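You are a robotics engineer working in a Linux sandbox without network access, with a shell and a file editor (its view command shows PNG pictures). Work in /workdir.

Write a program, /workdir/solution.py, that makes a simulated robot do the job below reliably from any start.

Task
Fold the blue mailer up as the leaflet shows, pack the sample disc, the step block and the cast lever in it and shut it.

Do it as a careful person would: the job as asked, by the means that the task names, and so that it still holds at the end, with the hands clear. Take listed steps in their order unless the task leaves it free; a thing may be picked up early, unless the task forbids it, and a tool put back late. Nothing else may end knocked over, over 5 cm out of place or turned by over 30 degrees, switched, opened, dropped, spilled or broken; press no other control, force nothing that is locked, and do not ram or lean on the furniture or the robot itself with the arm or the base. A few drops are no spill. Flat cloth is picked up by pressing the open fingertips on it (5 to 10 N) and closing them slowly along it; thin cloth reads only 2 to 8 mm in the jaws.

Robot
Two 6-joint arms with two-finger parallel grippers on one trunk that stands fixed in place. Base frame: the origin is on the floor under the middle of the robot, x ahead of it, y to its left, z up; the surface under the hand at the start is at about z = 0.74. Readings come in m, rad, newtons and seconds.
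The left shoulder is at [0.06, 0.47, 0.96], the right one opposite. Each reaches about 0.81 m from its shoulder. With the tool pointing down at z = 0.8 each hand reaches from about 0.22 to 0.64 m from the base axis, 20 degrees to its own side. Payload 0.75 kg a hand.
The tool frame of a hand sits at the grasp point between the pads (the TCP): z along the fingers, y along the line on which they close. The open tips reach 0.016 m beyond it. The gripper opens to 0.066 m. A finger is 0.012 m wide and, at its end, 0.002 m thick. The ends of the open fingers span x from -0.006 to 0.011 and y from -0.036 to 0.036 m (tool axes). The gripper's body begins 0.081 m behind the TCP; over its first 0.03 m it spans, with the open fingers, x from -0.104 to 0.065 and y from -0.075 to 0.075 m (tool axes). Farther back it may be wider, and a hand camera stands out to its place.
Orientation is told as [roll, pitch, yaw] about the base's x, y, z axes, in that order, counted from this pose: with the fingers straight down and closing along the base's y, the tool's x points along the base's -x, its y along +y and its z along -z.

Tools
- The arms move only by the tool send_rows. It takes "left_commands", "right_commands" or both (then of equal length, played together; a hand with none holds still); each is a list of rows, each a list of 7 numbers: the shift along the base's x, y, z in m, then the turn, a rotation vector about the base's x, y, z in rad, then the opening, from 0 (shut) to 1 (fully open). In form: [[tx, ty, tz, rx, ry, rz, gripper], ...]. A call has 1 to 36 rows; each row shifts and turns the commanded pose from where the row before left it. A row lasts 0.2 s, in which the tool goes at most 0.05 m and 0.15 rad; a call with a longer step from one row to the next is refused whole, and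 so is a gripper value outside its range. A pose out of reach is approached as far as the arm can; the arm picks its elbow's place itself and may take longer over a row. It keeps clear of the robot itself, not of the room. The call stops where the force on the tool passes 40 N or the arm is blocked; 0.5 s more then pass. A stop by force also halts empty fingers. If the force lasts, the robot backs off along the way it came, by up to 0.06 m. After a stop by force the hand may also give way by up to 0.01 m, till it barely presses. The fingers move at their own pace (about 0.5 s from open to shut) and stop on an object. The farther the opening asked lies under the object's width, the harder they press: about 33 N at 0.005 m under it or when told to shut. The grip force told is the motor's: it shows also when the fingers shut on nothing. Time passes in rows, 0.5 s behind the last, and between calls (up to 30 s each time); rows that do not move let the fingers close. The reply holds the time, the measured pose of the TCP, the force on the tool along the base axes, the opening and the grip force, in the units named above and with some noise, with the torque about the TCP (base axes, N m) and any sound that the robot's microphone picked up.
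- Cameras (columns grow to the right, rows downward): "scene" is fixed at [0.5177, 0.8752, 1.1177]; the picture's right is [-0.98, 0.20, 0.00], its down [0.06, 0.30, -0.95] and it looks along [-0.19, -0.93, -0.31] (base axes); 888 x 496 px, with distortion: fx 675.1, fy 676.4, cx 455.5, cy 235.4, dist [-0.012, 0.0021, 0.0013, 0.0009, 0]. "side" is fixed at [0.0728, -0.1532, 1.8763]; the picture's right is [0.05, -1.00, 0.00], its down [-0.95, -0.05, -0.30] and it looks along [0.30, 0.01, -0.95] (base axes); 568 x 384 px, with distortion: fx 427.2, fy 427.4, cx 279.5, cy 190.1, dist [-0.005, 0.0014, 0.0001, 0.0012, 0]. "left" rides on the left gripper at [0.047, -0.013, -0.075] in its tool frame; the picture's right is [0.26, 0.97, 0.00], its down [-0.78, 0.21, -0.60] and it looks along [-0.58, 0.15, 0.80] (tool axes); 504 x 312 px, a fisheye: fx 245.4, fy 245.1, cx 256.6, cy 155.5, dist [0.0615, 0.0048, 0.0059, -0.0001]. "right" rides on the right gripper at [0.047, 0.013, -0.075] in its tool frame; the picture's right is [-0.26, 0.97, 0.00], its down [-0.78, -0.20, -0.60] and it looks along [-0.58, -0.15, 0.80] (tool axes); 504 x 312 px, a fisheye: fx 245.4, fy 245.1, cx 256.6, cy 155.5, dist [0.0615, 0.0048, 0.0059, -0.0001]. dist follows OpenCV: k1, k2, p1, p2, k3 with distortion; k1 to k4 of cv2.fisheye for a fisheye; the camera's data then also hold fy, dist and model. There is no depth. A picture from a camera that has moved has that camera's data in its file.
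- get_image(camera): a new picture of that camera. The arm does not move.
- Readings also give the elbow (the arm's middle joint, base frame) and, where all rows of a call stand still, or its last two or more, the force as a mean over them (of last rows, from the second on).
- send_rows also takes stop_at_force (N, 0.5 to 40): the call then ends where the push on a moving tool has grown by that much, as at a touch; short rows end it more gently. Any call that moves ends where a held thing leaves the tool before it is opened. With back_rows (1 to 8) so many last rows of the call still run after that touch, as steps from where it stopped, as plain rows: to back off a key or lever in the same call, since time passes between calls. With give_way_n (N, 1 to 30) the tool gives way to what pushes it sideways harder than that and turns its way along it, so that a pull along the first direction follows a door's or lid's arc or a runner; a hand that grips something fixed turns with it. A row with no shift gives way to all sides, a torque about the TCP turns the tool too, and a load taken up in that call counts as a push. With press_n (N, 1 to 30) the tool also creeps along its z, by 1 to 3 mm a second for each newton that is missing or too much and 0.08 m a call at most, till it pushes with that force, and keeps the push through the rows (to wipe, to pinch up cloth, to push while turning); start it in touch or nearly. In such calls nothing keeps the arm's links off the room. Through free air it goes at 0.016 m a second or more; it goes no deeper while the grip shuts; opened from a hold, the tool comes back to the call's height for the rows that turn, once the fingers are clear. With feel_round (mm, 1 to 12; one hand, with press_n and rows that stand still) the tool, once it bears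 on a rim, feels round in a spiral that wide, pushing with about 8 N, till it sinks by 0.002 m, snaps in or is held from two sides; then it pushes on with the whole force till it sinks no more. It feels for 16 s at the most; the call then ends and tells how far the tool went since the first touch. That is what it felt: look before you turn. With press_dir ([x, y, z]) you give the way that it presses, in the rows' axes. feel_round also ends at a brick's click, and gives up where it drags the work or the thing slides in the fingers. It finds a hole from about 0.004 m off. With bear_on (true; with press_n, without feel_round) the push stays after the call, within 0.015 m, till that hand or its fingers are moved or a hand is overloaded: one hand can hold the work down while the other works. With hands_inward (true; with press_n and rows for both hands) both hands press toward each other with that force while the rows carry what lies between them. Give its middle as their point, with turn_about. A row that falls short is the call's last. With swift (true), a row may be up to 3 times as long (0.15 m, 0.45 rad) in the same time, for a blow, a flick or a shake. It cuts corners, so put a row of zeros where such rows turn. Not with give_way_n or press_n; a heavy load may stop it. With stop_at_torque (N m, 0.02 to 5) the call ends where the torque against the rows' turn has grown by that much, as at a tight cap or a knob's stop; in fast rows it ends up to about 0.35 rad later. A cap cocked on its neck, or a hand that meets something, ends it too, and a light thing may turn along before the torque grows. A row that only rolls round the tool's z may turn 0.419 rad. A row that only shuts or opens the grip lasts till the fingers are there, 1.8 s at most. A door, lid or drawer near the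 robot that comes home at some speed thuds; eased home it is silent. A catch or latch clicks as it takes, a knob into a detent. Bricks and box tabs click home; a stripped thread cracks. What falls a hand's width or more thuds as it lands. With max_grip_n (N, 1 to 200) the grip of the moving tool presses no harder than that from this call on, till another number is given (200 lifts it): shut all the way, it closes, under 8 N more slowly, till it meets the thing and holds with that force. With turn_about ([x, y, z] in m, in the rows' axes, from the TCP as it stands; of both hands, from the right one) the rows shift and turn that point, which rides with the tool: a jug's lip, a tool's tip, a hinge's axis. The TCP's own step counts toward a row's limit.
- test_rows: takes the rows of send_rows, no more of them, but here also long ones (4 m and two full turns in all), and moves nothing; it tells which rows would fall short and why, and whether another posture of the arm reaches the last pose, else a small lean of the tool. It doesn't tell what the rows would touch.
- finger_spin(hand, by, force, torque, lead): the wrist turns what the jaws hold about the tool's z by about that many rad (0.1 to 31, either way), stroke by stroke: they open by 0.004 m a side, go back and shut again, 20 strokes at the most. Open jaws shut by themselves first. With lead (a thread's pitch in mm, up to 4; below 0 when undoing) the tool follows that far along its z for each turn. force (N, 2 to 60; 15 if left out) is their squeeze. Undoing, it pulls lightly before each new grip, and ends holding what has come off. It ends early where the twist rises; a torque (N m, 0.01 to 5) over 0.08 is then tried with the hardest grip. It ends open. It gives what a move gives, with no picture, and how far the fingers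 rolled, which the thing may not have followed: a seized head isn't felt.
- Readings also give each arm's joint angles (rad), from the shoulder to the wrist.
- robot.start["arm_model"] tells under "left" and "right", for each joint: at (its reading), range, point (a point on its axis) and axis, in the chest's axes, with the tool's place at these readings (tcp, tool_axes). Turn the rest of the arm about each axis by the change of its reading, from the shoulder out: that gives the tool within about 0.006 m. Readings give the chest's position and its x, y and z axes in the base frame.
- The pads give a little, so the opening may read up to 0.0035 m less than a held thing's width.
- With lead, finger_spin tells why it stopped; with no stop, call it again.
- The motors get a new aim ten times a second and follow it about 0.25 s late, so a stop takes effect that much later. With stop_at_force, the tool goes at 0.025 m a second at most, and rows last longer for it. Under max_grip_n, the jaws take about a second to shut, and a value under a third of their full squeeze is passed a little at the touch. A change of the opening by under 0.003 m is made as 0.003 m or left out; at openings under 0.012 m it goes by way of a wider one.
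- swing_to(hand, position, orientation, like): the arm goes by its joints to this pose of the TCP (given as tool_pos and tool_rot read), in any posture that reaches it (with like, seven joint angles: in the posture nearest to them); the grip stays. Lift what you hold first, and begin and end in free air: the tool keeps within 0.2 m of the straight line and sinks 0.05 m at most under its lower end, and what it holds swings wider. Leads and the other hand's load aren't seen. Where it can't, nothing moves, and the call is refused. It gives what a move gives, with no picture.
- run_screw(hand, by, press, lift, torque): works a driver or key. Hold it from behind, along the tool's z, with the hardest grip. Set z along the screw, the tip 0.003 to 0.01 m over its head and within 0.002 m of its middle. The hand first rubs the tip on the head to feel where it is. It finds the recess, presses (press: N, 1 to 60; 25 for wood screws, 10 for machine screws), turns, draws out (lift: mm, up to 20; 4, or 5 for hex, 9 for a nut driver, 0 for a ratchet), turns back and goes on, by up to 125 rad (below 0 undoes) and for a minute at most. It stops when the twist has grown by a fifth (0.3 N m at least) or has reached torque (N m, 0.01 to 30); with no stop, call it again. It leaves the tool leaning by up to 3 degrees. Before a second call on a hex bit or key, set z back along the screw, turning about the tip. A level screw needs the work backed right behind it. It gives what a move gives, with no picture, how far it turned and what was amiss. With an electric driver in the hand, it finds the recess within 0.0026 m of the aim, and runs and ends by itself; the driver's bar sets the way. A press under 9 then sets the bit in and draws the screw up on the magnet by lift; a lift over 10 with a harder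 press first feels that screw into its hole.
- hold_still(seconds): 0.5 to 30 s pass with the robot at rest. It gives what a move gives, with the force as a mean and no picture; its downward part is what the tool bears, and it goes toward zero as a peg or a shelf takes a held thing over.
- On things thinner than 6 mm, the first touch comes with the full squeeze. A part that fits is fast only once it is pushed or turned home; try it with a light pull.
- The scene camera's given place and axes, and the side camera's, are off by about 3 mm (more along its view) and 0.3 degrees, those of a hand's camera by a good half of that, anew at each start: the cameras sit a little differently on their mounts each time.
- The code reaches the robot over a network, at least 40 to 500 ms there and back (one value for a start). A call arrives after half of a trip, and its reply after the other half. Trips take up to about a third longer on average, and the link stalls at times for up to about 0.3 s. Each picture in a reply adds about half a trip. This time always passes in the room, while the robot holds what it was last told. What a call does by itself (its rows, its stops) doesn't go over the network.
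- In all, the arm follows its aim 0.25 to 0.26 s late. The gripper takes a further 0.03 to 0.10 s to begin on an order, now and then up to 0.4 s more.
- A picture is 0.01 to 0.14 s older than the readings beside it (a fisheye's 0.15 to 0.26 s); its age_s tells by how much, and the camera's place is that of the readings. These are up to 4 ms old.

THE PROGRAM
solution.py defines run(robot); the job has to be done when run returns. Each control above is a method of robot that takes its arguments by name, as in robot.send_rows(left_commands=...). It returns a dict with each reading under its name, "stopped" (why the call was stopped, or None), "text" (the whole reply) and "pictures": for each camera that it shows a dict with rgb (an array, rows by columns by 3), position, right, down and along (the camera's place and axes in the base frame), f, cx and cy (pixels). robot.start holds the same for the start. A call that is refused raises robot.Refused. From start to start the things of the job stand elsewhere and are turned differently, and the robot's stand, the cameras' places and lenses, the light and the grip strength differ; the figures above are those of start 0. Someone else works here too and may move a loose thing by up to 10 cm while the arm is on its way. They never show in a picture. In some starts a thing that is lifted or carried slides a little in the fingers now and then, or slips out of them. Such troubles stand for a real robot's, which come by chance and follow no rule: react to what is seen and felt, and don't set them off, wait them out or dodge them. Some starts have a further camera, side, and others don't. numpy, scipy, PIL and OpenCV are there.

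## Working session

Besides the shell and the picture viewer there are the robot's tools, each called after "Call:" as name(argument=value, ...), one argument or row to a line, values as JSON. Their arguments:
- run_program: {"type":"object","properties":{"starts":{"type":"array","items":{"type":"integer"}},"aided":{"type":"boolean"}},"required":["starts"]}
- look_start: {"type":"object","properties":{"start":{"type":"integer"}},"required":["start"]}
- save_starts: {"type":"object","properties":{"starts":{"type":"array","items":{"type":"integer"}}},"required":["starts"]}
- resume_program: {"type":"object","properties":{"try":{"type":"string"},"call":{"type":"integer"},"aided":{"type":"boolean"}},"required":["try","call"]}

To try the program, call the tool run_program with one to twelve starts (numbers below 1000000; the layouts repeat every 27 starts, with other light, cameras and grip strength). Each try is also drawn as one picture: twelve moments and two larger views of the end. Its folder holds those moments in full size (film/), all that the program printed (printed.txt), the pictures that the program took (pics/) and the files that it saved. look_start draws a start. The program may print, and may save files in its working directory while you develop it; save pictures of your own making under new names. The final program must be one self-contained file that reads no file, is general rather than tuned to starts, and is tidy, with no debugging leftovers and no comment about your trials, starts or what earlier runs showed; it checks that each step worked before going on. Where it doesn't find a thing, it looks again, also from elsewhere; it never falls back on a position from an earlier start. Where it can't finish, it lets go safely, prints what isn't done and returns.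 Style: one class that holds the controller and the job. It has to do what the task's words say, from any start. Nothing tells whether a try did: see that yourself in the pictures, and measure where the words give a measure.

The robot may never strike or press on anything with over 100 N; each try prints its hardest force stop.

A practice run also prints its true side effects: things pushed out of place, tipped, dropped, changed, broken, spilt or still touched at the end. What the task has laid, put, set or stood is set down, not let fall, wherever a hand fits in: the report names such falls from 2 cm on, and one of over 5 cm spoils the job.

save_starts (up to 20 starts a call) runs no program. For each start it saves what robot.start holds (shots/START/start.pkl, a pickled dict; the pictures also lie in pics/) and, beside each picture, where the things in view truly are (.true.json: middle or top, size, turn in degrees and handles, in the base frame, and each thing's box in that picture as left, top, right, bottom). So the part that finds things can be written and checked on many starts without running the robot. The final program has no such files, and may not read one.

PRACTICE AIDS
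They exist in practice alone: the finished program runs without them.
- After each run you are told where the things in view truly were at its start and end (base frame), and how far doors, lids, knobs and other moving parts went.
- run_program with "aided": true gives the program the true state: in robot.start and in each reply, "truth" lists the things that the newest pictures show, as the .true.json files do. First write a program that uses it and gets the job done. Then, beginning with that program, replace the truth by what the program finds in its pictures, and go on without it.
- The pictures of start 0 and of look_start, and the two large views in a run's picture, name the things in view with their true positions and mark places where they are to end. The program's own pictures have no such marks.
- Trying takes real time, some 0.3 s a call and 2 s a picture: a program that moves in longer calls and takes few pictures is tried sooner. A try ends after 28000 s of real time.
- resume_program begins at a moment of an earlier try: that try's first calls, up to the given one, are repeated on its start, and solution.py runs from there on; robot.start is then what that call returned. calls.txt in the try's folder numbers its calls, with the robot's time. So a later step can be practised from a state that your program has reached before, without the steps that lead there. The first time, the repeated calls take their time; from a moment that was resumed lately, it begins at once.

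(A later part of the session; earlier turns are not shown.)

```bash
cd /workdir; cat src/50_fold.py
```

```text
    # --------------------------------------------------------------------------- folding

    def until(self, done, complaint, action, *arguments):
        """Repeat an action until it has worked."""
        for _ in range(3):
            if done():
                return
            action(*arguments)
        if not done():
            raise Trouble(complaint)

    def spot(self, panel, u, v, angles=(), depth=0.0):
        """Box frame place of the blank's point (u, v), and its panel's axes, with some creases at other angles."""
        Rs, ts = panel_frames({**self.box, **dict(angles), "x": 0, "y": 0, "yaw": 0})
        R, t = Rs[NAMES.index(panel)], ts[NAMES.index(panel)]
        return R @ [u, v, depth] + t - UP * TABLE, R

    def lower_finger(self, pose):
        """The pose shifted so that the lower of the open fingertips is where their middle was."""
        across = attitude(pose)[:, 1]
        return changed(pose, across * np.sign(across[2]) * (pose[6] / 2 + 1), force=pose[7:])

    def hold(self, hand, x, y, toward, tilt, spin, force=11.0, above=100.0):
        """Press the base on the table with the shut fingertips."""
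        pose = self.room(hand, x, y, 12, toward, tilt, spin)
        self.go(hand, changed(pose, UP * above), pose)
        self.settle(hand)
        self.bear_down(hand, force)

    def bear_down(self, hand, force):
        self.land(hand)
        self.go(hand, self.by(hand, 0, force=UP * -force))

    def lean(self, hand, toward, tilt, spin, force):
        """Lean the hand that holds the base about its fingertips."""
        self.go(hand, self.room(hand, *self.local(self.goal[hand]), toward, tilt, spin, 0, UP * -force))
        self.bear_down(hand, force)

    def pry(self, hand, panel, u, v, spin, bends, thrust):
        """Crease up panels that lie on the table, by the grip of one fingertip on the edge at (u, v)."""
        out = np.cross(UP, PANELS[panel].axis)
        first = next(iter(bends))
        crease = self.spot(first, *np.where(out[:2], PANELS[first].point[:2], (u, v)))[0]

        def at(share, beyond=0.0, force=0.0):
            point = self.spot(panel, *(u, v) + out[:2] * beyond, {name: share * a for name, a in bends.items()})[0]
            along = unit(crease - point)
            lift = min(1.0, 0.3 + 3 * share) * 300 / np.linalg.norm(crease - point)
            force = force * along + (force > 0) * lift * np.cross(along, PANELS[panel].axis)
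            return self.lower_finger(self.room(hand, *point, heading(-out), 35 - 8 * share, spin, JAWS, force))

        self.go(hand, changed(at(0, 6), UP * 70), changed(at(0, 6), UP * 5))
        self.settle(hand)
        self.land(hand)
        self.show(hand, 'table')  #D
        inward = turn(UP * self.box["yaw"]) @ -out
        way = unit(np.cross(UP, self.goal[hand][:3] - [60, 470 * SIDE[hand], 0]))
        way *= np.sign(way @ inward)
        self.go(hand, self.by(hand, 0, force=UP * -7), self.by(hand, way * 8 / (way @ inward), force=way * 7 - UP * 7), speed=25)
        self.show(hand, 'slid')  #D
        self.rebase(hand, way * 7 - UP * 7)
        slip = self.goal[hand][:3] - at(0)[:3]
        print('   slip', turn(UP * -self.box["yaw"]) @ slip, at(.5,0,thrust)[7:])  #D
        poses = [self.by(hand, 0, force=inward * thrust - UP * 5)]
        poses += [changed(pose, slip, force=pose[7:]) for pose in (at(share, -1, thrust) for share in np.linspace(0, 1, 12) ** 1.3)]
        held = self.goal[OTHER[hand]]
        self.go(OTHER[hand], changed(held, force=held[7:] - 0.5 * thrust * inward))
        self.go(hand, *poses, speed=100)
        self.show(hand, 'lift'); self.angles(); self.show(OTHER[hand])  #D
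        self.go(OTHER[hand], held)
        self.go(hand, changed(at(0.9, 25), slip), changed(at(0.3, 35), slip))

    def release(self, *hands):
        """Lift the hands straight out of the mailer and take them home."""
        self.move({hand: [self.by(hand, UP * 8), self.by(hand, UP * max(20, TABLE + 130 - self.goal[hand][2]))] for hand in hands})
        self.go_home(*hands)

    def on_grip(self, hand, angle=90.0, up=0.0, opening=0.0, press=0.0, roll=0.0):
        """The jaws astride the wall that self.grip names; roll lifts the mailer's left side."""
        wall, along, lean, spin = self.grip
        if wall == "front":
            point = self.spot("front", -108, along, {"front": angle})[0]
        else:
            point = np.array([along, 95.0 * SIDE[wall], 40.0])
        lean = np.add(lean, [90 - angle, roll])
        return self.room(hand, *turn([roll, 0, 0]) @ point + UP * up, heading(lean), np.linalg.norm(lean), spin,
                         opening, UP * -press)

    def take(self, hand, *grip):
        """Grip a wall from above and set it square."""
        self.grip = grip
        angle = min(self.box["front"], 87.0) if grip[0] == "front" else 90.0
        self.go(hand, self.on_grip(hand, angle, 100, 45), self.on_grip(hand, angle, 42, 45))
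        self.settle(hand)
        self.go(hand, self.on_grip(hand, angle, 0, 45))
        self.settle(hand)
        self.go(hand, self.on_grip(hand, angle), rest=2)
        self.show(hand, 'wall held')  #D
        if not 0.8 < self.width(hand) < 14:
            raise Trouble(f"the {grip[0]} wall is not between the jaws")
        self.go(hand, self.on_grip(hand))
        self.box["front"] = 90.0

    def leave(self, hand):
        self.go(hand, self.on_grip(hand), *[self.on_grip(hand, opening=40)] * 3, self.on_grip(hand, 90, 100, 40))

    def carry(self, hand, *places):
        """Slide the mailer by the gripped wall through places (x, y, yaw)."""
        angle = 76.0 if self.grip[0] == "front" else 90.0
        poses = [self.on_grip(hand, angle, 2)]
        for place in places:
            start = np.array([self.box[key] for key in PLACE])
            for share in np.linspace(0, 1, 2 + int(abs(place[2] - start[2]) / 12))[1:]:
                self.box.update(zip(PLACE, start + share * (place - start)))
                poses.append(self.on_grip(hand, angle, 2))
        self.go(hand, *poses, self.on_grip(hand), speed=100)
        self.settle(hand)

    def off(self, station):
        """How far the mailer's rim is from where it would be at a station."""
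        x, y, yaw = np.subtract(STATIONS[station], [self.box[key] for key in PLACE])
        return np.hypot(x, y) + 2 * abs(yaw)

    def bring(self, station, within):
        """Take the mailer to a station by a wall, unless it is near enough."""
        if self.off(station) < within:
            return
        hand = self.locked[-1] if self.locked else "right"
        self.take(hand, *(hand, -14, (10, 0), 0) if self.locked else ("front", 20, (0, 0), 90))
        detour = [(370, 100, self.box["yaw"]), (370, 100, 20)] * (self.box["yaw"] - STATIONS[station][2] > 60)
        self.carry(hand, *detour, STATIONS[station])
        self.leave(hand)
        self.go_home(hand)
        self.look({} if self.locked else {"front": 85}, 10)

    def on_wall(self, hand, wall, radius, v, angle, tilt=45.0, force=0.0, thrust=0.0):
        """The shut fingertips on the outside of the front or back wall."""
        e = 1 if wall == "back" else -1
        point, R = self.spot(wall, e * (61.5 + radius), v, {wall: angle}, -2.5)
        return self.room(hand, *np.maximum(point, [-np.inf, -np.inf, 4]), 90 + 90 * e, tilt, -90, 0,
                         R @ [-e * thrust, 0, force])

    def set_wall(self, hand, wall, v, angle):
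        """Lay a wall nearly flat on the base and keep it there, so that it springs back to square."""
        at = lambda angle, tilt, force: self.on_wall(hand, wall, 62 if wall == "back" else 57, v, angle, tilt, force, 0.35 * force)
        self.go(hand, *[at(a, 45, 3) for a in np.linspace(self.box[wall], 124, 5)], speed=70)
        self.go(hand, at(135, 38, 5), at(148, 35, 8), speed=12)  # here the ears meet the side panels
        if wall == "back":
            holder = OTHER[hand]
            out = -attitude(self.goal[holder])[:, 2]
            self.go(holder, self.by(holder, out * 8), self.by(holder, out * 90), self.room(holder, -190, 0, 100, 0, 33, 180), speed=100)
            self.show(hand); self.snap('scene', 'side'); self.angles('alone')  #D
        self.go(hand, at(angle, 35, 11), speed=25)
        self.call("hold_still", seconds=18)
        self.show(hand); self.show(OTHER[hand]); self.snap('scene', 'side'); self.angles('max')  #D
        self.go(hand, *[at(a, 45, 0) for a in (145, 130, 110, 90, 70, 50)], speed=90)

    def spatula(self, hand, point, toward, spin, force=(0, 0, 0)):
        """The open jaws leaning far over, with the lower fingertip at point."""
        return self.lower_finger(self.room(hand, *point[:2], max(point[2], 5), toward, 58, spin, JAWS, force))

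    def raise_front_wall(self):
        if self.box["front"] > 78:
            return
        if self.box["front"] < 11:
            self.place_blank()
        self.hold("left", 20, 30, 180, 35, -90, 13)
        self.look({"front": self.box["front"]})
        self.until(lambda: self.box["front"] > 11, "the front wall could not be lifted", self.lift_front_wall)
        at = lambda radius, angle: self.on_wall("right", "front", radius, 30, angle)
        self.go("right", changed(at(105, 5), UP * 60), changed(at(100, 5), UP * 3))
        self.settle("right")
        self.go("right", at(90, 0), at(56, self.box["front"] - 12), speed=100)
        self.set_wall("right", "front", 30, 153)
        self.go("left", self.by("left", 0, force=UP * -10))
        self.release(*HANDS)
        self.look({"front": 95, "left front ear": -38, "right front ear": -38})
        if self.box["front"] < 78:
            raise Trouble("the front wall does not stand")

    def lift_front_wall(self):
        self.pry("right", "front", -130.7, 25, -90, {"front": 54}, 10)
        self.release("right")
        self.look({"front": 12})

    def break_back_wall(self):
        """Tip the mailer by its front wall, get under a wing and swing the lid up once, which breaks the back wall's crease."""
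        def under_wing(angle, out=0.0, force=0.0):
            point, R = self.spot("right wing", 214 + 0.95 * out, -113 - 0.33 * out, {"back": angle, "lid": 0}, -3)
            return self.spatula("left", point, 161, -109, R @ UP * force)

        self.release(*HANDS)
        self.take("right", "front", 40, (0, 0), 90)
        self.go("left", changed(under_wing(0, 50), UP * 60), changed(under_wing(0, 45), UP * 6))
        self.settle("left")
        self.go("right", self.on_grip("right", 88, 42, roll=-8), speed=80)
        self.settle("right")
        self.go("left", under_wing(0))
        self.settle("left")
        self.go("right", self.on_grip("right", 90, 2), speed=60)
        self.settle("right")
        self.leave("right")
        self.hold("right", -15, 0, 0, 10, 180, 12, 60)
        self.look({"front": 85, "back": 2})
        self.go("left", *[under_wing(a, 0, 1.5) for a in range(6, 97, 10)], speed=120)
        self.angles('pass 1')  #D
        self.go("left", *[under_wing(a) for a in (80, 60, 40, 20)], under_wing(10, 70))
        self.release("left")
        self.look({"front": 90, "back": 32})

    def raise_back_wall(self):
        if self.box["back"] > 85:
            return
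        self.bring("walls", 35)
        if self.box["back"] > 10:
            self.hold("right", -15, 0, 0, 10, 180, 12)
            self.look({"front": 90, "back": 40}, 10, 20)
        self.until(lambda: self.box["back"] > 18, "the back wall could not be lifted", self.break_back_wall)
        self.mark('back broken')  #D
        self.lean("right", 0, 33, 180, 15)
        self.box["front"] = 72.0
        self.look({"left front ear": -30, "right front ear": -30})
        start = self.box["back"] + 0.7 * self.box["lid"] - 12
        at = lambda radius, angle, force=0.0: self.on_wall("left", "back", radius, 0, angle, 48, force)
        self.go("left", at(300, start + 10), at(290, start), at(236, start))
        self.go("left", *[at(236, a, 0.5) for a in np.linspace(start, 88, 7)], at(140, 90), at(60, 92, 2), speed=120)
        self.settle("left", within=4, tries=2)
        self.show('left'); self.show('right'); self.snap('scene'); self.angles('upright')  #D
        self.box["back"] = 92.0
        self.set_wall("left", "back", 0, 164)
        self.go("left", self.room("left", 200, 0, 60, 180, 45, -90))
        self.go_home(*HANDS)
        self.box["front"] = 78.0
        self.look({"back": 96, "lid": -16, "left back ear": -40, "right back ear": -40,
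                   "left front ear": -28, "right front ear": -28}, 12)
        if self.box["back"] < 85:
            raise Trouble("the back wall does not stand")

    def fold_ear(self, hand, end):
        """Swing an ear well past square, so that it springs back to about square."""
        s, ear = SIDE[hand], f"{hand} {end} ear"

        def at(angle, force=0.0, shift=(0, 0, 0)):
            if end == "back":
                u, v, tilt = (np.interp(angle, (12, 70), ends) for ends in ((66.5, 85), (145, 136), (49, 55)))
                point, R = self.spot(ear, u, v * s, {ear: angle, "back": 90}, np.interp(angle, (-35, -5), (-10, -5)))
                toward = np.interp(angle, (-35, -5, 12, 45, 150), (-98, -122, -122, -92, -64))
                lean = (toward * s, tilt, (toward - 90) * s)
            else:
                point, R = self.spot(ear, -102, 136 * s, {ear: angle}, np.interp(angle, (0, 70), (-12, -5)))
                lean = (np.interp(angle, (40, 150), (-90, -115)) * s, np.interp(angle, (0, 100), (12, 24)), 90 * s)
            return self.room(hand, *point + shift, *lean, 0, R @ UP * force)

        start = min(self.box[ear], 0) - 8
        behind = np.array([18.0, 0.0, 3.0] if end == "back" else [-16.0, 4.0 * s, 0.0])
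        away = behind + ((8, 45 * s, 15) if end == "back" else (10, 15 * s, 45))
        self.go(hand, changed(at(start, 0, away + [0, 35 * s, 0]), UP * 70), at(start, 0, away), at(start, 0, behind))
        self.settle(hand)
        self.show(hand, ear)  #D
        self.go(hand, *[at(angle, 2) for angle in np.linspace(start + 10, 152 if end == "back" else 148, 12)], speed=100)
        self.call("hold_still", seconds=8)
        self.show(hand, ear); self.show(OTHER[hand]); self.snap('scene'); self.angles('max')  #D
        self.go(hand, *[at(angle) for angle in (120, 90, 65)], at(65, 0, (0, 50 * s, 30)), at(65, 0, (0, 90 * s, 90)))
        self.go_home(hand)
        self.look({ear: 95})
        angle = ear_angle(self.box, ear, self.views)
        print('   ear angle', angle)  #D
        self.box[ear] = angle or scan_mailer({**self.box, ear: 0.0}, {ear: 10.0}, self.views)[ear]

    def square_back_wall(self, hand):
        """Nudge the back wall upright by the lid's wing, so that its ear lies level."""
        s = SIDE[hand]

        def at(back, lid, aside=0.0):
            point = self.spot(f"{hand} wing", 200, (122 + aside) * s, {"back": back, "lid": lid}, -6)[0]
            return self.room(hand, *point, -95 * s, 50, -90 * s)

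        back, lid = self.box["back"] - 10, self.box["lid"]
        self.go(hand, at(back, lid, 100), at(back, lid))
        self.go(hand, at(94, lid + 4), speed=70, rest=2)
        self.show(hand); self.snap('scene'); self.angles('nudged')  #D
        self.go(hand, at(back + 8, lid), at(back + 8, lid, 100))
        self.go_home(hand)
        self.look({"back": 91})

    def break_side(self, hand):
        """Get under the side panels and swing them up once, which breaks the outer wall's crease."""
        s, holder, outer = SIDE[hand], OTHER[hand], f"{hand} outer"

        def under(angle, out=0.0, force=0.0):
            point, R = self.spot(f"{hand} inner", -8, (222 + out) * s, {outer: angle, f"{hand} top": 0, f"{hand} inner": 0}, -3)
            return self.spatula(hand, point, -90 * s, 180, R @ UP * force)

        self.go(hand, changed(under(0, 55), UP * 70), changed(under(0, 45), UP * 6))
        self.settle(hand)
        self.go(holder, self.on_grip(holder, 90, 20, roll=4.5 * s), speed=60)
        self.settle(holder)
        self.snap('scene'); self.angles('lifted')  #D
        self.go(hand, under(0))
        self.settle(hand)
        self.go(holder, self.on_grip(holder), self.on_grip(holder, press=7), speed=60)
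        self.go(hand, *[under(a, 0, 1.5) for a in np.linspace(8, 86, 8)], speed=120, rest=3)
        self.show(hand); self.snap('scene'); self.angles('max')  #D
        self.go(hand, *[under(a) for a in (70, 50, 30)], under(25, 50))
        self.release(hand)
        self.look({outer: 40})

    def roll_side(self, hand):
        """Raise the outer wall, then fold the inner wall over the ears between the jaws until it clicks in."""
        s = SIDE[hand]

        def at(outer, roll, radius):
            angles = {f"{hand} outer": outer, f"{hand} top": min(roll, 90), f"{hand} inner": max(roll - 90, 0)}
            point, R = self.spot(f"{hand} inner", -14, (174.1 + radius) * s, angles, -2.0)
            across = 100.5 - s * point[1]
            tilt = np.interp(roll, (55, 90, 150), (55, 40, -5))
            opening = min(JAWS, across / cos(tilt)) if roll > 55 else JAWS if outer > 60 else max(point[2] - 25, 0)
            middle = point + min(opening, JAWS) / 2 * np.array([0, s * cos(tilt), -sin(tilt)])
            lean = np.array([10.0, -s * tilt])
            return self.room(hand, *middle, heading(lean), np.linalg.norm(lean), -5 * s * tilt / 55, min(opening, JAWS),
                             R @ UP * 2 * (roll < 60))

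        creases = [f"{hand} {part}" for part in ("outer", "top", "inner")]
        start = np.clip(self.box[creases[0]] - 16, 12, 40)
        curled = sum(self.box[crease] for crease in creases) > 75
        if curled:
            self.go(hand, *[changed(at(90, 55, 42), turn(UP * self.box["yaw"]) @ [0, out * s, 0]) for out in (140, 70)])
            self.settle(hand)
        else:
            self.go(hand, changed(at(start, 0, 130), UP * 30), at(start, 0, 110), at(start, 0, 50))
            self.settle(hand)
            self.go(hand, *[at(a, 0, r) for a, r in zip(np.linspace(start, 90, 6), np.linspace(50, 42, 6))], speed=100)
        self.box.update(zip(creases, (52.0, 38.0, 70.0)))  # where the wall springs back to unless its tabs take
        self.go(hand, *[at(90, a, np.interp(a, (90, 160), (42, 66))) for a in range(55 if curled else 10, 161, 15)], speed=60)
        self.show(hand); self.snap('side'); self.angles('low')  #D
        self.heard = ""
        self.go(hand, at(90, 180, 61), changed(at(90, 180, 61), 0, 0), speed=20, rest=4)
        self.show(hand); self.snap('scene'); self.angles('shut'); print(tabtext(self, hand)); self.mark('rolled')  #D
        self.lock_side(hand)

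    def lock_side(self, hand):
        """Stroke the rolled wall downward in a light grip, until its tabs click into the base."""
        for squeeze in (16, 11, 22, 16):
            if self.heard.count("click") >= 2:
                break
            self.rebase(hand, (0, 0, 0))
            self.go(hand, self.by(hand, 0, 14), rest=1)
            self.go(hand, self.by(hand, UP * (TABLE + 26 - self.goal[hand][2])), speed=60)
            self.go(hand, self.by(hand, 0, 0), rest=6, max_grip_n=squeeze)
            self.show(hand, squeeze); print('grip', self.reading[hand + '_grip_force'])  #D
            self.rebase(hand, (0, 0, 0))
            self.go(hand, self.by(hand, 0, force=UP * -20), self.by(hand, UP * -6, force=UP * -24), speed=15, rest=5)
            self.show(hand); self.snap('scene'); print(tabtext(self, hand), self.heard)  #D
            self.go(hand, changed(self.pose(hand), UP * 3, 0), rest=1)
        self.go(hand, self.by(hand, 0, 30), rest=2, max_grip_n=200)
        if self.heard.count("click") < 2:
            raise Trouble(f"the {hand} side's tabs did not click in")
        self.box.update({f"{hand} outer": 90, f"{hand} top": 82, f"{hand} inner": 98, f"{hand} front ear": 90, f"{hand} back ear": 90})
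        self.box.update(front=90.0, back=90.0)
        self.locked.append(hand)
        self.go(hand, self.by(hand, UP * 85), self.room(hand, -14, 170 * SIDE[hand], 115, 0, 10, 0, 30))

    def fold_side(self, hand):
        """Fold one side's ears in and roll its wall over them, while the other hand holds the box."""
        if hand in self.locked:
            return
        holder = OTHER[hand]
        self.bring(hand, 100)
        self.take(holder, *(holder, -14, (10, 0), 0) if self.locked else ("front", -63, (0, 22), 90))
        self.carry(holder, STATIONS[hand])
        self.go(holder, self.on_grip(holder, press=7))
        self.look()
        for end in ("front", "back"):
            self.until(lambda: self.box[f"{hand} {end} ear"] > 65, f"the {hand} {end} ear is not in", self.fold_ear, hand, end)
        self.mark('ears')  #D
        self.until(lambda: self.box["back"] > 86, "the back wall leans out", self.square_back_wall, hand)
        self.until(lambda: self.box[f"{hand} outer"] > 22, f"the {hand} side is not raised", self.break_side, hand)
        self.mark('broken')  #D
        self.roll_side(hand)
        self.go_home(hand)
        self.leave(holder)
        self.go_home(holder)
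        self.look()
```

```bash
cd /workdir; cat src/55_pack.py src/60_shut.py; cat src/dev.py; cat mk.sh
```

```text
    # ---------------------------------------------------------------------------- packing

    def over_base(self, points, margin):
        places = (points[..., :2] - [self.box["x"], self.box["y"]]) @ turn(UP * self.box["yaw"])[:2, :2]
        return (np.abs(places) < PANELS["base"].corners.max(0) + margin).all(-1)

    def find_parts(self):
        """Look over the table for the parts that are not packed, from more and more places until all are seen."""
        names, cams = [name for name in SLOTS if name not in self.packed], []

        def on_table(points):
            return ~(self.over_base(points, 10) & bool(self.locked)) & (points[..., 0] > 180) & (np.abs(points[..., 1]) < 570)

        for views in (((0, -10), (0, -50)), ((-20, 10), (-15, -90)), ((10, 25), (10, -30))):
            for lean, spin in views:
                self.move({hand: [hand_pose(300, 330 * s, 1000, lean, 0, spin * s, JAWS)] for hand, s in SIDE.items()}, rest=1)
                cams += [self.placed(self.picture(hand)) for hand in HANDS]
            found = search_parts(cams + [self.placed(self.picture("scene"))], names, on_table)
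            print('found', partstext(self, found))  #D
            missing = [name for name in names if found[name][0] < 0.6]
            if not missing:
                self.parts.update({name: found[name][1:] for name in names})
                return
        raise Trouble(f"the {missing[0]} is not to be seen on the table")

    def spy(self, hand, name):
        """Measure a part's place from close by; where it is gone, search the table and tell so."""
        others = [place[:2] for other, place in self.parts.items() if other != name]

        def near(points):
            distances = [np.linalg.norm(points[..., :2] - place, axis=-1) for place in [self.parts[name][:2]] + others]
            return (distances[0] < 110) & np.all(np.greater(distances[1:], 25), 0)

        score, *place = search_parts([self.placed(self.picture(hand))], [name], near)[name]
        print('spy', partstext(self, {name: (score, *place)}))  #D
        if score > 0.65:
            self.parts[name] = tuple(place)
        else:
            self.find_parts()
        return score > 0.65

    def over_part(self, hand, place, height, opening, aslant=0.0):
        """The jaws across a part at place (x, y, heading of its length)."""
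        x, y, axis = place
        lean = turn(UP * axis)[:2, :2] @ [-8.0, aslant]
        return unwound(hand, hand_pose(x, y, TABLE + height, *lean, axis, opening))

    def grasp_place(self, hand, name, x, y, axis):
        """The place with the heading that keeps the gripper's bulky side over the middle of the table."""
        arm = heading([x - 60, y - 470 * SIDE[hand]])
        return x, y, min(axis + np.arange(0, 360, 15 if name == "disc" else 180),
                         key=lambda a: abs(x + 106 * cos(a) - 400) + 20 * max(0, abs(wrap(a - arm)) - 155))

    def draw_near(self, hand, name):
        """Slide a part that lies too far off to be gripped nearer, under the fingertips."""
        x, y, _ = self.parts[name]
        s, arm = SIDE[hand], heading([x - 60, y - 470 * SIDE[hand]])
        at = lambda x, y, height, opening=0.0, force=0.0: hand_pose(
            x, y, TABLE + height, 38 * cos(arm), 38 * sin(arm), arm, opening, UP * -force)
        self.go(hand, at(x - 55 * cos(arm), y - 55 * sin(arm), 90, JAWS), rest=1)
        if not self.spy(hand, name):
            return
        x, y, _ = self.parts[name]
        self.go(hand, at(x, y, 50), at(x, y, 25))
        self.settle(hand)
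        self.land(hand)
        way = unit([460 - x, 370 * s - y])
        goal = (x, y) + way * (np.hypot(x - 60, y - 470 * s) - 530)
        height = self.goal[hand][2] - TABLE
        self.go(hand, at(x, y, height, 0, 7), at(*goal, height, 0, 7), speed=70)
        self.show(hand, 'drawn')  #D
        self.go(hand, at(*goal, 60), at(*goal, 90, JAWS))
        self.restart(hand, JAWS)
        self.parts[name] = (*goal, self.parts[name][2])

    def pick(self, name):
        """Grip a part and lift it off the table; gives the hand that holds it."""
        for _ in range(8):
            x, y, _ = seen = self.parts[name]
            hand = "left" if y > -40 else "right"
            place = self.grasp_place(hand, name, *seen)
            view = changed(self.over_part(hand, place, 90, JAWS), turn(UP * place[2]) @ [-15, 0, 0])
            if arm_span(hand, view) > 595:
                self.draw_near(hand, name)
                continue
            self.go(hand, view, rest=1)
            if not self.spy(hand, name) or np.hypot(*np.subtract(self.parts[name], seen)[:2]) > 20:
                continue
            place = (*self.parts[name][:2], place[2] if name == "disc" else wrap(self.parts[name][2], place[2], 180))
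            opening = JAWS if name == "disc" else 56.0
            self.go(hand, self.over_part(hand, place, 60, opening), self.over_part(hand, place, 28, opening))
            self.settle(hand)
            self.go(hand, self.over_part(hand, place, 3, opening), speed=80)
            self.go(hand, self.by(hand, 0, 0), rest=3)
            self.show(hand, name)  #D
            if abs(self.width(hand) - WIDTHS[name]) < 6:
                self.laden = hand
                del self.parts[name]
                self.go(hand, self.by(hand, UP * 29), speed=100)
                return hand
            self.go(hand, *[self.by(hand, 0, JAWS)] * 3, self.by(hand, UP * 87, JAWS))
        raise Trouble(f"the {name} could not be gripped")

    def set_down(self, hand):
        self.settle(hand)
        self.land(hand)
        self.show(hand, 'set')  #D
        self.laden = None
        self.go(hand, self.by(hand, 0, self.width(hand) + 9), rest=2)
        self.go(hand, self.by(hand, UP * 100))

    def park(self, name):
        """Put a part at the side of the table, clear of the folding."""
        hand = self.pick(name)
        others = [place[:2] for other, place in self.parts.items() if other != name]
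        x = max((430, 330, 530), key=lambda x: min(110, *(np.hypot(x - a, 440 * SIDE[hand] - b) for a, b in others)))
        place = (x, 440 * SIDE[hand], 0.0)
        self.go(hand, self.over_part(hand, place, 32, 0), self.over_part(hand, place, 14, 0), speed=150)
        self.set_down(hand)
        self.parts[name] = place

    def over_slot(self, hand, name, height, opening=0.0, aside=0.0):
        """The jaws over a part's place in the box, or beside the box."""
        x, y = SLOTS[name]
        place = (*self.room(hand, x - 20 * aside, y + aside * (210 * SIDE[hand] - y), 0)[:2], self.box["yaw"] + 180)
        return self.over_part(hand, place, height, opening, -4 * np.sign(y))

    def stow(self, name):
        """Take a part into the box; the hand turns while its body is well away from the lid."""
        hand = self.pick(name)
        s, (x, y) = SIDE[hand], self.goal[hand][:2]
        clear = self.box["y"] + 330 * s
        self.go(hand, self.by(hand, [0, s * max(0, s * (clear - y)), 0]),
                self.over_part(hand, (min(x, 330), clear, self.box["yaw"] + 180), 32, 0), self.over_slot(hand, name, 32, 0, 1), speed=150)
        self.settle(hand)
        self.go(hand, self.over_slot(hand, name, 96, 0, 0.85), self.over_slot(hand, name, 96), self.over_slot(hand, name, 20), speed=150)
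        self.set_down(hand)
        return hand

    def in_box(self, hand, name):
        """How well a picture from above shows the part in the box, from 0 to 1."""
        self.go(hand, self.over_slot(hand, name, 108, JAWS), rest=2)
        found = search_parts([self.placed(self.picture(hand))], self.packed + [name], lambda points: self.over_base(points, -12))
        print('in box', partstext(self, found))  #D
        self.go(hand, self.over_slot(hand, name, 108, JAWS, 1.2))
        self.go_home(*HANDS)
        return found[name][0]

    def clear_table(self):
        self.find_parts()
        for name in sorted(SLOTS, key=lambda name: -abs(self.parts[name][1])):
            x, y, _ = self.parts[name]
            if abs(y) < 425 or x > 545:
                self.park(name)
                self.go_home(*HANDS)

    def pack(self, name):
        """Put a part in the box, and see that it lies there."""
        self.bring("lid", 20)
        if name not in self.parts:
            return self.trace(name)
        before = self.room("left", 0, 0, 0)[:2]
        score = self.in_box(self.stow(name), name)
        self.look()
        trueparts(self)  #D
        if score > 0.55 and np.linalg.norm(self.room("left", 0, 0, 0)[:2] - before) < 15:
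            self.packed.append(name)

    def trace(self, name):
        """Find out where a part has got to that was picked up: on the table or in the box."""
        try:
            self.find_parts()
        except Trouble:
            hand = "left" if SLOTS[name][1] >= 0 else "right"
            self.go(hand, self.over_slot(hand, name, 108, JAWS, 1.2))
            if self.in_box(hand, name) < 0.3:
                raise
            self.packed.append(name)

    def pack_parts(self):
        for name in SLOTS:
            self.until(lambda: name in self.packed, f"the {name} is not in the box", self.pack, name)

    # --------------------------------------------------------------------------- shutting

    def on_tuck(self, hand, lid, tuck, slant, flip, aside=0.0, opening=0.0):
        """The jaws astride the tuck flap, slanting in from the hand's own side."""
        s = SIDE[hand]
        point, R = self.spot("tuck", 275, (aside - 15) * s, {"lid": lid, "tuck": tuck})
        along, across = R @ [-cos(slant), -s * sin(slant), 0], R[:, 2] * s * flip
        tool = turn(UP * self.box["yaw"]) @ np.c_[np.cross(across, along), across, along]
        return pose_of(hand, self.room(hand, *point)[:3], tool, opening)

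    def take_tuck(self, hand, slant, flip):
        """Grip the tuck flap and stand the lid upright by it."""
        lid = 0.9 * self.box["lid"]
        at = lambda lid, aside, opening: self.on_tuck(hand, lid, -lid, slant, flip, aside, opening)
        self.go(hand, at(lid, 190, JAWS), at(lid, 125, JAWS))
        self.settle(hand, within=5)
        self.go(hand, at(lid, 70, JAWS), at(-3, 0, JAWS))
        self.settle(hand)
        self.go(hand, at(-3, 0, 0), rest=2)
        self.box["lid"] = -3.0
        self.show(hand, 'tuck held')  #D
        if not 0.8 < self.width(hand) < 6:
            raise Trouble("the tuck flap is not between the jaws")

    def fold_wing(self, hand, gap=12.0):
        """Fold a wing flat on the lid between the jaws, while the other hand holds the lid."""
        s, holder, wing = SIDE[hand], OTHER[hand], f"{hand} wing"

        def at(angle, force=0.0, shift=(0, 0, 0), behind=12.0):
            point, R = self.spot(wing, 203, 131 * s, {wing: angle}, np.interp(angle, (0, 70), (-10, -2)))
            rear = self.spot("lid", 203, 0)[0][0] + behind
            opening = np.clip(rear - point[0], 0, JAWS)
            return self.room(hand, *point + shift + [opening / 2, 0, 0], np.interp(angle, (0, 70), (-102, -90)) * s, 68,
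                             -90 * s, opening, R @ UP * force)

        if self.box[wing] > 80:
            return
        self.bring("lid", 35)
        self.take_tuck(holder, 30, 1)
        self.look({"lid": -8})
        start = min(self.box[wing], 0) - 8
        self.go(hand, at(start, 0, (25, 90 * s, 30)), at(start, 0, (15, 5 * s, 0)))
        self.settle(hand)
        self.go(hand, *[at(angle, 2) for angle in np.linspace(start + 10, 145, 10)], speed=100)
        self.show(hand, wing); self.show(holder); self.snap('scene'); self.angles('145')  #D
        self.go(hand, changed(at(168, 0, behind=2), 0, gap), rest=2)
        self.call("hold_still", seconds=3)
        self.show(hand, wing); self.show(holder); self.snap('scene'); self.angles('max')  #D
        self.go(hand, *[at(angle) for angle in (140, 110, 85)], at(85, 0, (0, 40 * s, 10)), at(85, 0, (0, 110 * s, 40)))
        self.go(holder, *[self.on_tuck(holder, -3, 3, 30, 1, aside, JAWS) for aside in (0, 0, 190)])
        self.go_home(*HANDS)
        self.look({wing: 98, "lid": -16}, 12)
        if self.box[wing] < 80:
            raise Trouble(f"the {wing} is not folded in")

    def behind_wall(self, out=0.0, aside=0.0):
        return self.room("left", 64 + out, 48 + aside, 45, -132, 65, -90, 0)

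    def back_up(self):
        """Put the left fingertips behind the box, so that it cannot slide away."""
        self.go("left", self.behind_wall(45, 140), self.behind_wall(20, 20))
        self.settle("left")
        self.go("left", self.behind_wall(), speed=60)
        self.look()

    def fold_tuck(self):
        """Crease the tuck flap by bending it far over in the jaws."""
        self.take_tuck("right", 15, -1)
        at = lambda tuck, aside=0.0, opening=0.0: self.on_tuck("right", -3 - 22 * tuck / 115, tuck, 15, -1, aside, opening)
        self.go("right", *[at(tuck) for tuck in np.linspace(15, 115, 8)], speed=100)
        self.call("hold_still", seconds=3)
        self.show('right'); self.snap('scene', 'side'); self.angles('max')  #D
        self.go("right", at(90), at(65), at(65, 0, 50), at(65, 0, 50))
        self.go("right", self.by("right", -70 * attitude(self.goal["right"])[:, 2]))
        self.go("right", self.by("right", (0, -150, 0)))
        self.go_home("right")
        self.look({"lid": -14, "tuck": 61})

    def over_tuck(self, lid, tuck, lift=0.0, force=0.0):
        """The jaws astride the tuck flap's crease: the front fingertip on the flap, the rear one on the lid."""
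        angles = {"lid": lid, "tuck": tuck}
        front = self.spot("tuck", np.interp(lid, (60, 75), (292, 279)), 20, angles, -HALF - lift)[0]
        rear, R = self.spot("lid", 210, 20, angles, -HALF)
        pitch = max(lid + tuck / 2 - 90, np.interp(tuck, (70, 110), (-5, -25)))
        across = np.array([cos(pitch), 0, sin(pitch)])
        opening = np.interp(tuck, (85, 108), (JAWS, min(JAWS, (rear - front) @ R[:, 2] / (across @ R[:, 2]))))
        lean = (pitch, np.interp(lid, (-10, 50), (34, 10)))
        return self.room("right", *front + across * opening / 2, heading(lean), np.hypot(*lean), 90, opening,
                         force * (R[:, 2] - R[:, 0]))

    def on_lid(self, lid, force=0.0, lift=0.0):
        """The open jaws upright, the rear fingertip on the lid and the other in front of the box."""
        point, R = self.spot("lid", 208, 20, {"lid": lid}, -HALF - lift)
        return self.room("right", *point - [JAWS / 2, 0, 0], 90, 10, 90, JAWS, R[:, 2] * force)

    def tuck_inside(self):
        return self.box["tuck"] > 80 and self.spot("tuck", 313, 0)[0][2] < 70

    def reopen_lid(self):
        """Swing the lid back with the fingertips under the tuck flap."""
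        def at(lid, aside=0.0):
            return self.room("right", *self.spot("tuck", 277, -66 - aside, {"lid": lid}, 22)[0], 90, 62, 90)

        lid = self.box["lid"]
        self.go("right", changed(at(lid, 130), UP * 40), at(lid, 60))
        self.settle("right")
        self.go("right", *[at(angle) for angle in np.linspace(lid, -32, 10)], speed=100)
        self.call("hold_still", seconds=5)
        self.show('right'); self.snap('scene'); self.angles('reopened')  #D
        self.go("right", at(-15), at(15), at(15, 110))
        self.go_home("right")
        self.look({"lid": 20, "tuck": 55}, 14)
        self.back_up()

    def steer_tuck(self):
        """Lower the lid with the tuck flap bent in, until the flap is well inside the front wall."""
        lid, tuck = self.box["lid"], self.box["tuck"]
        above = self.over_tuck(lid, tuck, 40)
        self.go("right", changed(above, turn(UP * self.box["yaw"]) @ [0, -170, 0]), above, self.over_tuck(lid, tuck, 18))
        self.settle("right")
        steps = ((10, 112), (22, 116), (35, 120), (48, 120), (58, 120), (67, 116), (74, 110))
        for a, b in [(lid, tuck), (lid + 8, max(tuck, 92))] + [step for step in steps if step[0] > lid + 12]:
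            self.go("right", self.over_tuck(a, b, 0, 1.5), speed=80)
            if self.pose("right")[2] - self.goal["right"][2] > 14:
                raise Trouble("the tuck flap did not go in")
            if a == 48:
                self.settle("right", within=3, tries=2)
            self.show('right', (round(a), round(b))); self.snap('scene'); self.angles()  #D

    def lower_lid(self):
        if self.tuck_inside():
            self.go("right", changed(self.on_lid(55, 0, 50), (0, -150, 0)), self.on_lid(55, 0, 50))
            self.settle("right")
        else:
            self.steer_tuck()
        for a in (76, 84, 91):
            self.go("right", self.on_lid(a, 2), speed=80)
            self.show('right', a); self.snap('scene'); self.angles()  #D
            if self.pose("right")[2] - self.goal["right"][2] > 16:
                raise Trouble("the lid does not go down")
        self.go("right", self.on_lid(91, 6))
        self.call("hold_still", seconds=10)
        self.show('right', a); self.snap('scene'); self.angles('pressed'); self.mark('pressed')  #D
        self.go("right", self.on_lid(91, 0, 20), self.on_lid(91, 0, 90), speed=60)
        self.go("left", self.behind_wall(25, 20), self.behind_wall(45, 140))
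        self.go_home(*HANDS)
        self.look({"lid": 90, "tuck": 88})

    def shut(self):
        """Crease the tuck flap and lower the lid with the right hand, while the left one backs the box."""
        if self.box["lid"] > 86:
            return
        self.back_up()
        self.until(lambda: self.box["lid"] < 25 or self.tuck_inside(), "the lid does not open again", self.reopen_lid)
        self.until(lambda: self.box["tuck"] > 38, "the tuck flap is not creased", self.fold_tuck)
        self.mark('tuck')  #D
        self.lower_lid()
        if self.box["lid"] <= 86:
            raise Trouble("the lid is not shut")

    # ---------------------------------------------------------------------------- the job

    def stages(self):
        """For each stage: its name, the creases that it may leave at any angle, its method and that method's arguments."""
        ears = {end: [f"{hand} {end} ear" for hand in HANDS] for end in ("front", "back")}
        return [("finding the blank", [], self.survey),
                ("clearing the table", [], self.clear_table),
                ("raising the front wall", ["front", *ears["front"]], self.raise_front_wall),
                ("raising the back wall", ["back", "lid", *ears["back"]], self.raise_back_wall),
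                *[(f"folding the {hand} side", [f"{hand} {part}" for part in ("outer", "top", "inner")], self.fold_side, hand)
                  for hand in HANDS],
                ("packing the parts", [], self.pack_parts),
                *[(f"folding the {hand} wing", [f"{hand} wing", "lid"], self.fold_wing, hand) for hand in ("right", "left")],
                ("shutting the lid", ["lid", "tuck"], self.shut)]

    def attempt(self, name, creases, method, *arguments):
        """Do a stage; after a trouble let go, look at what has become of the mailer and take the stage up again."""
        for tries in range(8):
            try:
                if tries:
                    self.let_go()
                    if self.bent:
                        self.look_about(creases)
                method(*arguments)
                self.mark(name)  #D
                return True
            except (Trouble, self.robot.Refused) as trouble:
                print(f"{name}: {trouble}")
                if self.trouble(name): return False  #D
        return False

    def run(self):
        stages = self.stages()
        while stages and self.attempt(*stages[0]):
            stages.pop(0)
        if stages:
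            with suppress(Trouble, self.robot.Refused):
                self.let_go()
            print("Not done: " + ", ".join(stage[0] for stage in stages))

# ======================================================================== development only
import pickle, os, sys, time, re
np.set_printoptions(precision=1, suppress=True, linewidth=200)
def print(*a, _p=print, **k):
    if os.path.basename(sys.argv[0]) in ('d.py', 'a.py', 'b.py', 'c.py', '-', '-c'): return _p(*a, **k)
    with open('log.txt', 'a') as f: _p(*a, file=f)
DBG = []
TRUE = {'front': 'front wall', 'back': 'back wall', 'lid': 'lid', 'tuck': 'tuck flap'}
for _h in HANDS:
    TRUE.update({f'{_h} {a}': f'{_h} {b}' for a, b in (('outer', 'outer wall'), ('top', 'wall top'), ('inner', 'inner wall'), ('back ear', 'back ear'), ('front ear', 'front ear'), ('wing', 'lid wing'))})
def short(k): return k if ' ' not in k else ''.join(w[0] for w in k.split()).upper()
def truebox(T, old=None, since=-1):
    m = T['blue mailer']; st = dict(old or dict.fromkeys(NAMES[1:], 0.)); st.update(x=m['centre'][0]*1000, y=m['centre'][1]*1000, yaw=wrap(m['yaw']+90.))
    for k, n in TRUE.items():
        if n in T and T[n].get('n', 0) >= since: st[k] = T[n]['now']
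    return st
def boxtext(b): return re.sub(r'([LR])O=(89|9[01]) .T=[89]. .I=(9.|10.)( .BE=90)?( .FE=90)?', r'\1+', f"({b['x']:.0f},{b['y']:.0f},{b['yaw']:.1f}) " + ' '.join(f'{short(k)}={b[k]:.0f}' for k in NAMES[1:] if abs(b[k]) > 1.4))
class Dev(Job):
    def __init__(s, robot, resume=None):
        s.n = 0; s.truth = {}; s.log = {}; s.mem = {}; s.heard = ''; s.laden = False
        if resume:
            st = pickle.load(open(f'/workdir/runs/{resume[0]}/state.pkl', 'rb'))
            s.__dict__.update(pickle.loads(st[resume[1]])); s.robot = robot; s.log = {k: v for k, v in st.items() if k <= s.n}
            s.__dict__.setdefault('bent', {k for k in NAMES[1:] if abs(s.box[k]) > 8}); s.__dict__.pop('span', None); s.mem = {}
            s.goal = {h: np.r_[g, 0, 0, 0][:10] for h, g in s.goal.items()}
            old = {h: s.read(h)[0] for h in HANDS}; s.reading.update({k: v for k, v in robot.start.items() if k != 'pictures'}); s.note(robot.start)
            print('resumed; hands differ by', *[s.read(h)[0] - old[h] for h in HANDS])
        else:
            Job.__init__(s, robot); s.note(robot.start); s.cams = list(robot.start['pictures'])
    def note(s, r):
        for t in r.get('truth', []): s.truth[t['name'].replace('blue mailer ', '')] = dict(t, n=s.n)
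        s.reading.pop('truth', None)
    def save(s):
        s.log[s.n] = pickle.dumps({k: v for k, v in s.__dict__.items() if k not in ('robot', 'log', 'views', 'rgb')}); pickle.dump(s.log, open('state.pkl', 'wb'))
    def call(s, name, **kw):
        r = Job.call(s, name, **kw); s.n += 1; s.note(r); s.save()
        if name == 'get_image': s.rgb = np.asarray(r['pictures'][kw['camera']]['rgb'])
        if name != 'get_image':
            extra = [l for l in r['text'].split('\n') if not l.startswith(('t:', 'left_', 'right_', 'chest', 'left joints', 'right joints', 'stops so far', 'truth'))]
            if extra: print('   #', s.n, [e[:200] for e in extra])
        return r
    def picture(s, name):
        cam = Job.picture(s, name); cv2.imwrite(f'p{s.n:03d}_{name}.png', s.rgb[..., ::-1])
        pickle.dump(({k: v for k, v in vars(cam).items() if k in ('p', 'R', 'fisheye', 'f', 'c', 'k', 'name', 'hand')}, s.offsets, s.mounts, s.box, s.truth, s.reading), open(f'p{s.n:03d}_{name}.pkl', 'wb'))
        return cam
    def move(s, *a, **k):
        r = Job.move(s, *a, **k); s.save(); return r
    def mark(s, tag):
        s.save(); print('==== MARK', tag, s.n, 't', s.reading['t'])
    def snap(s, *names): return [s.picture(n) for n in names if n in s.cams]
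    def logged(s, f, *a, **k):
        n = s.n; prior = dict(s.box)
        try: f(s, *a, **k)
        finally:
            if 'blue mailer' in s.truth:
                t = truebox(s.truth, s.box, n + 1); b = s.box
                d = f"d({b['x']-t['x']:.1f},{b['y']-t['y']:.1f},{wrap(b['yaw']-t['yaw']):.1f}) " + ' '.join(f'{short(k)}={t[k]:.0f}' for k in NAMES[1:] if abs(b[k] - t[k]) > 4.5)
            else: t = s.box; d = ''
            pickle.dump(({**prior, **(dict(a[0]) if a else {})}, dict(a[0]) if a else {}, a[1] if len(a) > 1 else 6, t, s.goal, sys._getframe(2).f_code.co_name, list(s.locked), set(s.bent), a[2:]), open(f'look{n + 1:03d}.pkl', 'wb'))
            print(f'{n + 1:3d} look', boxtext(s.box), f'[{s.fit.good} {s.fit.share:.2f} x{s.fits}]', d); s.save()
    def look(s, *a): s.logged(Job.look, *a)
    def look_at_blank(s): s.logged(Job.look_at_blank)
    span = (0, 99); patience = 4
    def stages(s): return Job.stages(s)[s.span[0]:s.span[1]]
    def trouble(s, name):
        s.mem[name] = s.mem.get(name, 0) + 1; print('==== TROUBLE', s.n); s.save(); return s.mem[name] >= s.patience
    def cheat(s): s.box = truebox(s.truth, s.box)
    def show(s, h, tag=''):
        p = s.pose(h); print(f'{s.n:3d} {tag} {h[0]} at', s.local(p) if s.box else p[:3], 'err', turn(UP * -s.box['yaw']) @ (p - s.goal[h])[:3], 'F', turn(UP * -s.box['yaw']) @ -s.force(h), f'w {s.width(h):.1f}')
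    def angles(s, tag=''):
        if 'blue mailer' in s.truth: print(f'{s.n:3d} {tag} TRUE', boxtext(truebox(s.truth, None, s.n - 1)), 'tilt', s.truth['blue mailer']['tilt'])
def qof(h,p,R):
    A=joint_axes(h,p,R); S,E,W=A[0][1],A[2][1],A[3][1]; n,f,m,z=A[1][0],A[3][0],A[4][0],A[5][0]; u=np.degrees(np.arccos((E-S)[2]/306))*np.sign((E-S)[:2]@(W-S)[:2])
    return np.array([heading(W-S),u,-np.degrees(np.arcsin(f[2]))-u,np.degrees(np.arctan2(np.cross(n,m)@f,n@m)),np.degrees(np.arccos(f@z)),np.degrees(np.arctan2(np.cross(m,R[:,1])@z,m@R[:,1]))])
def tabtext(j, h):
    if f'{h} inner wall' not in j.truth: return ''
    d = lambda a: np.array([cos(a), sin(a)]); o, t, i = [j.truth[f'{h} {k}']['now'] for k in ('outer wall', 'wall top', 'inner wall')]
    q = np.array([98.3, 1.4]) + 68.9 * d(o) + 6.9 * d(o + t) + 70 * d(o + t + i); return f'{o} {t} {i} tab {q[0]:.2f} {q[1]:.2f}'
PART = {'disc': 'sample disc', 'block': 'step block', 'lever': 'cast lever'}
def trueparts(j):
    print('true parts', {k: (j.local([*np.array(t['centre'][:2]) * 1000, 0])[:2].round(0).tolist(), round(wrap(t['yaw'] - j.box['yaw'], 0, 180)), t['tilt']) for k, n in PART.items() for t in [j.truth.get(n)] if t})
def partstext(j, found):
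    o = f'{j.n}'
    for k, (sc, x, y, a) in found.items():
        t = j.truth.get(PART[k]); o += f' | {k} {sc:.2f} ({x:.0f},{y:.0f},{a:.0f})' + (f" d({x-t['centre'][0]*1000:.0f},{y-t['centre'][1]*1000:.0f},{wrap(a-t['yaw'],0,180) if k!='disc' else 0:.0f})" if t else '')
    return o
#!/bin/bash
cat /workdir/src/[0-9]*.py /workdir/src/dev.py - > /workdir/solution.py
python3 -m py_compile /workdir/solution.py
```

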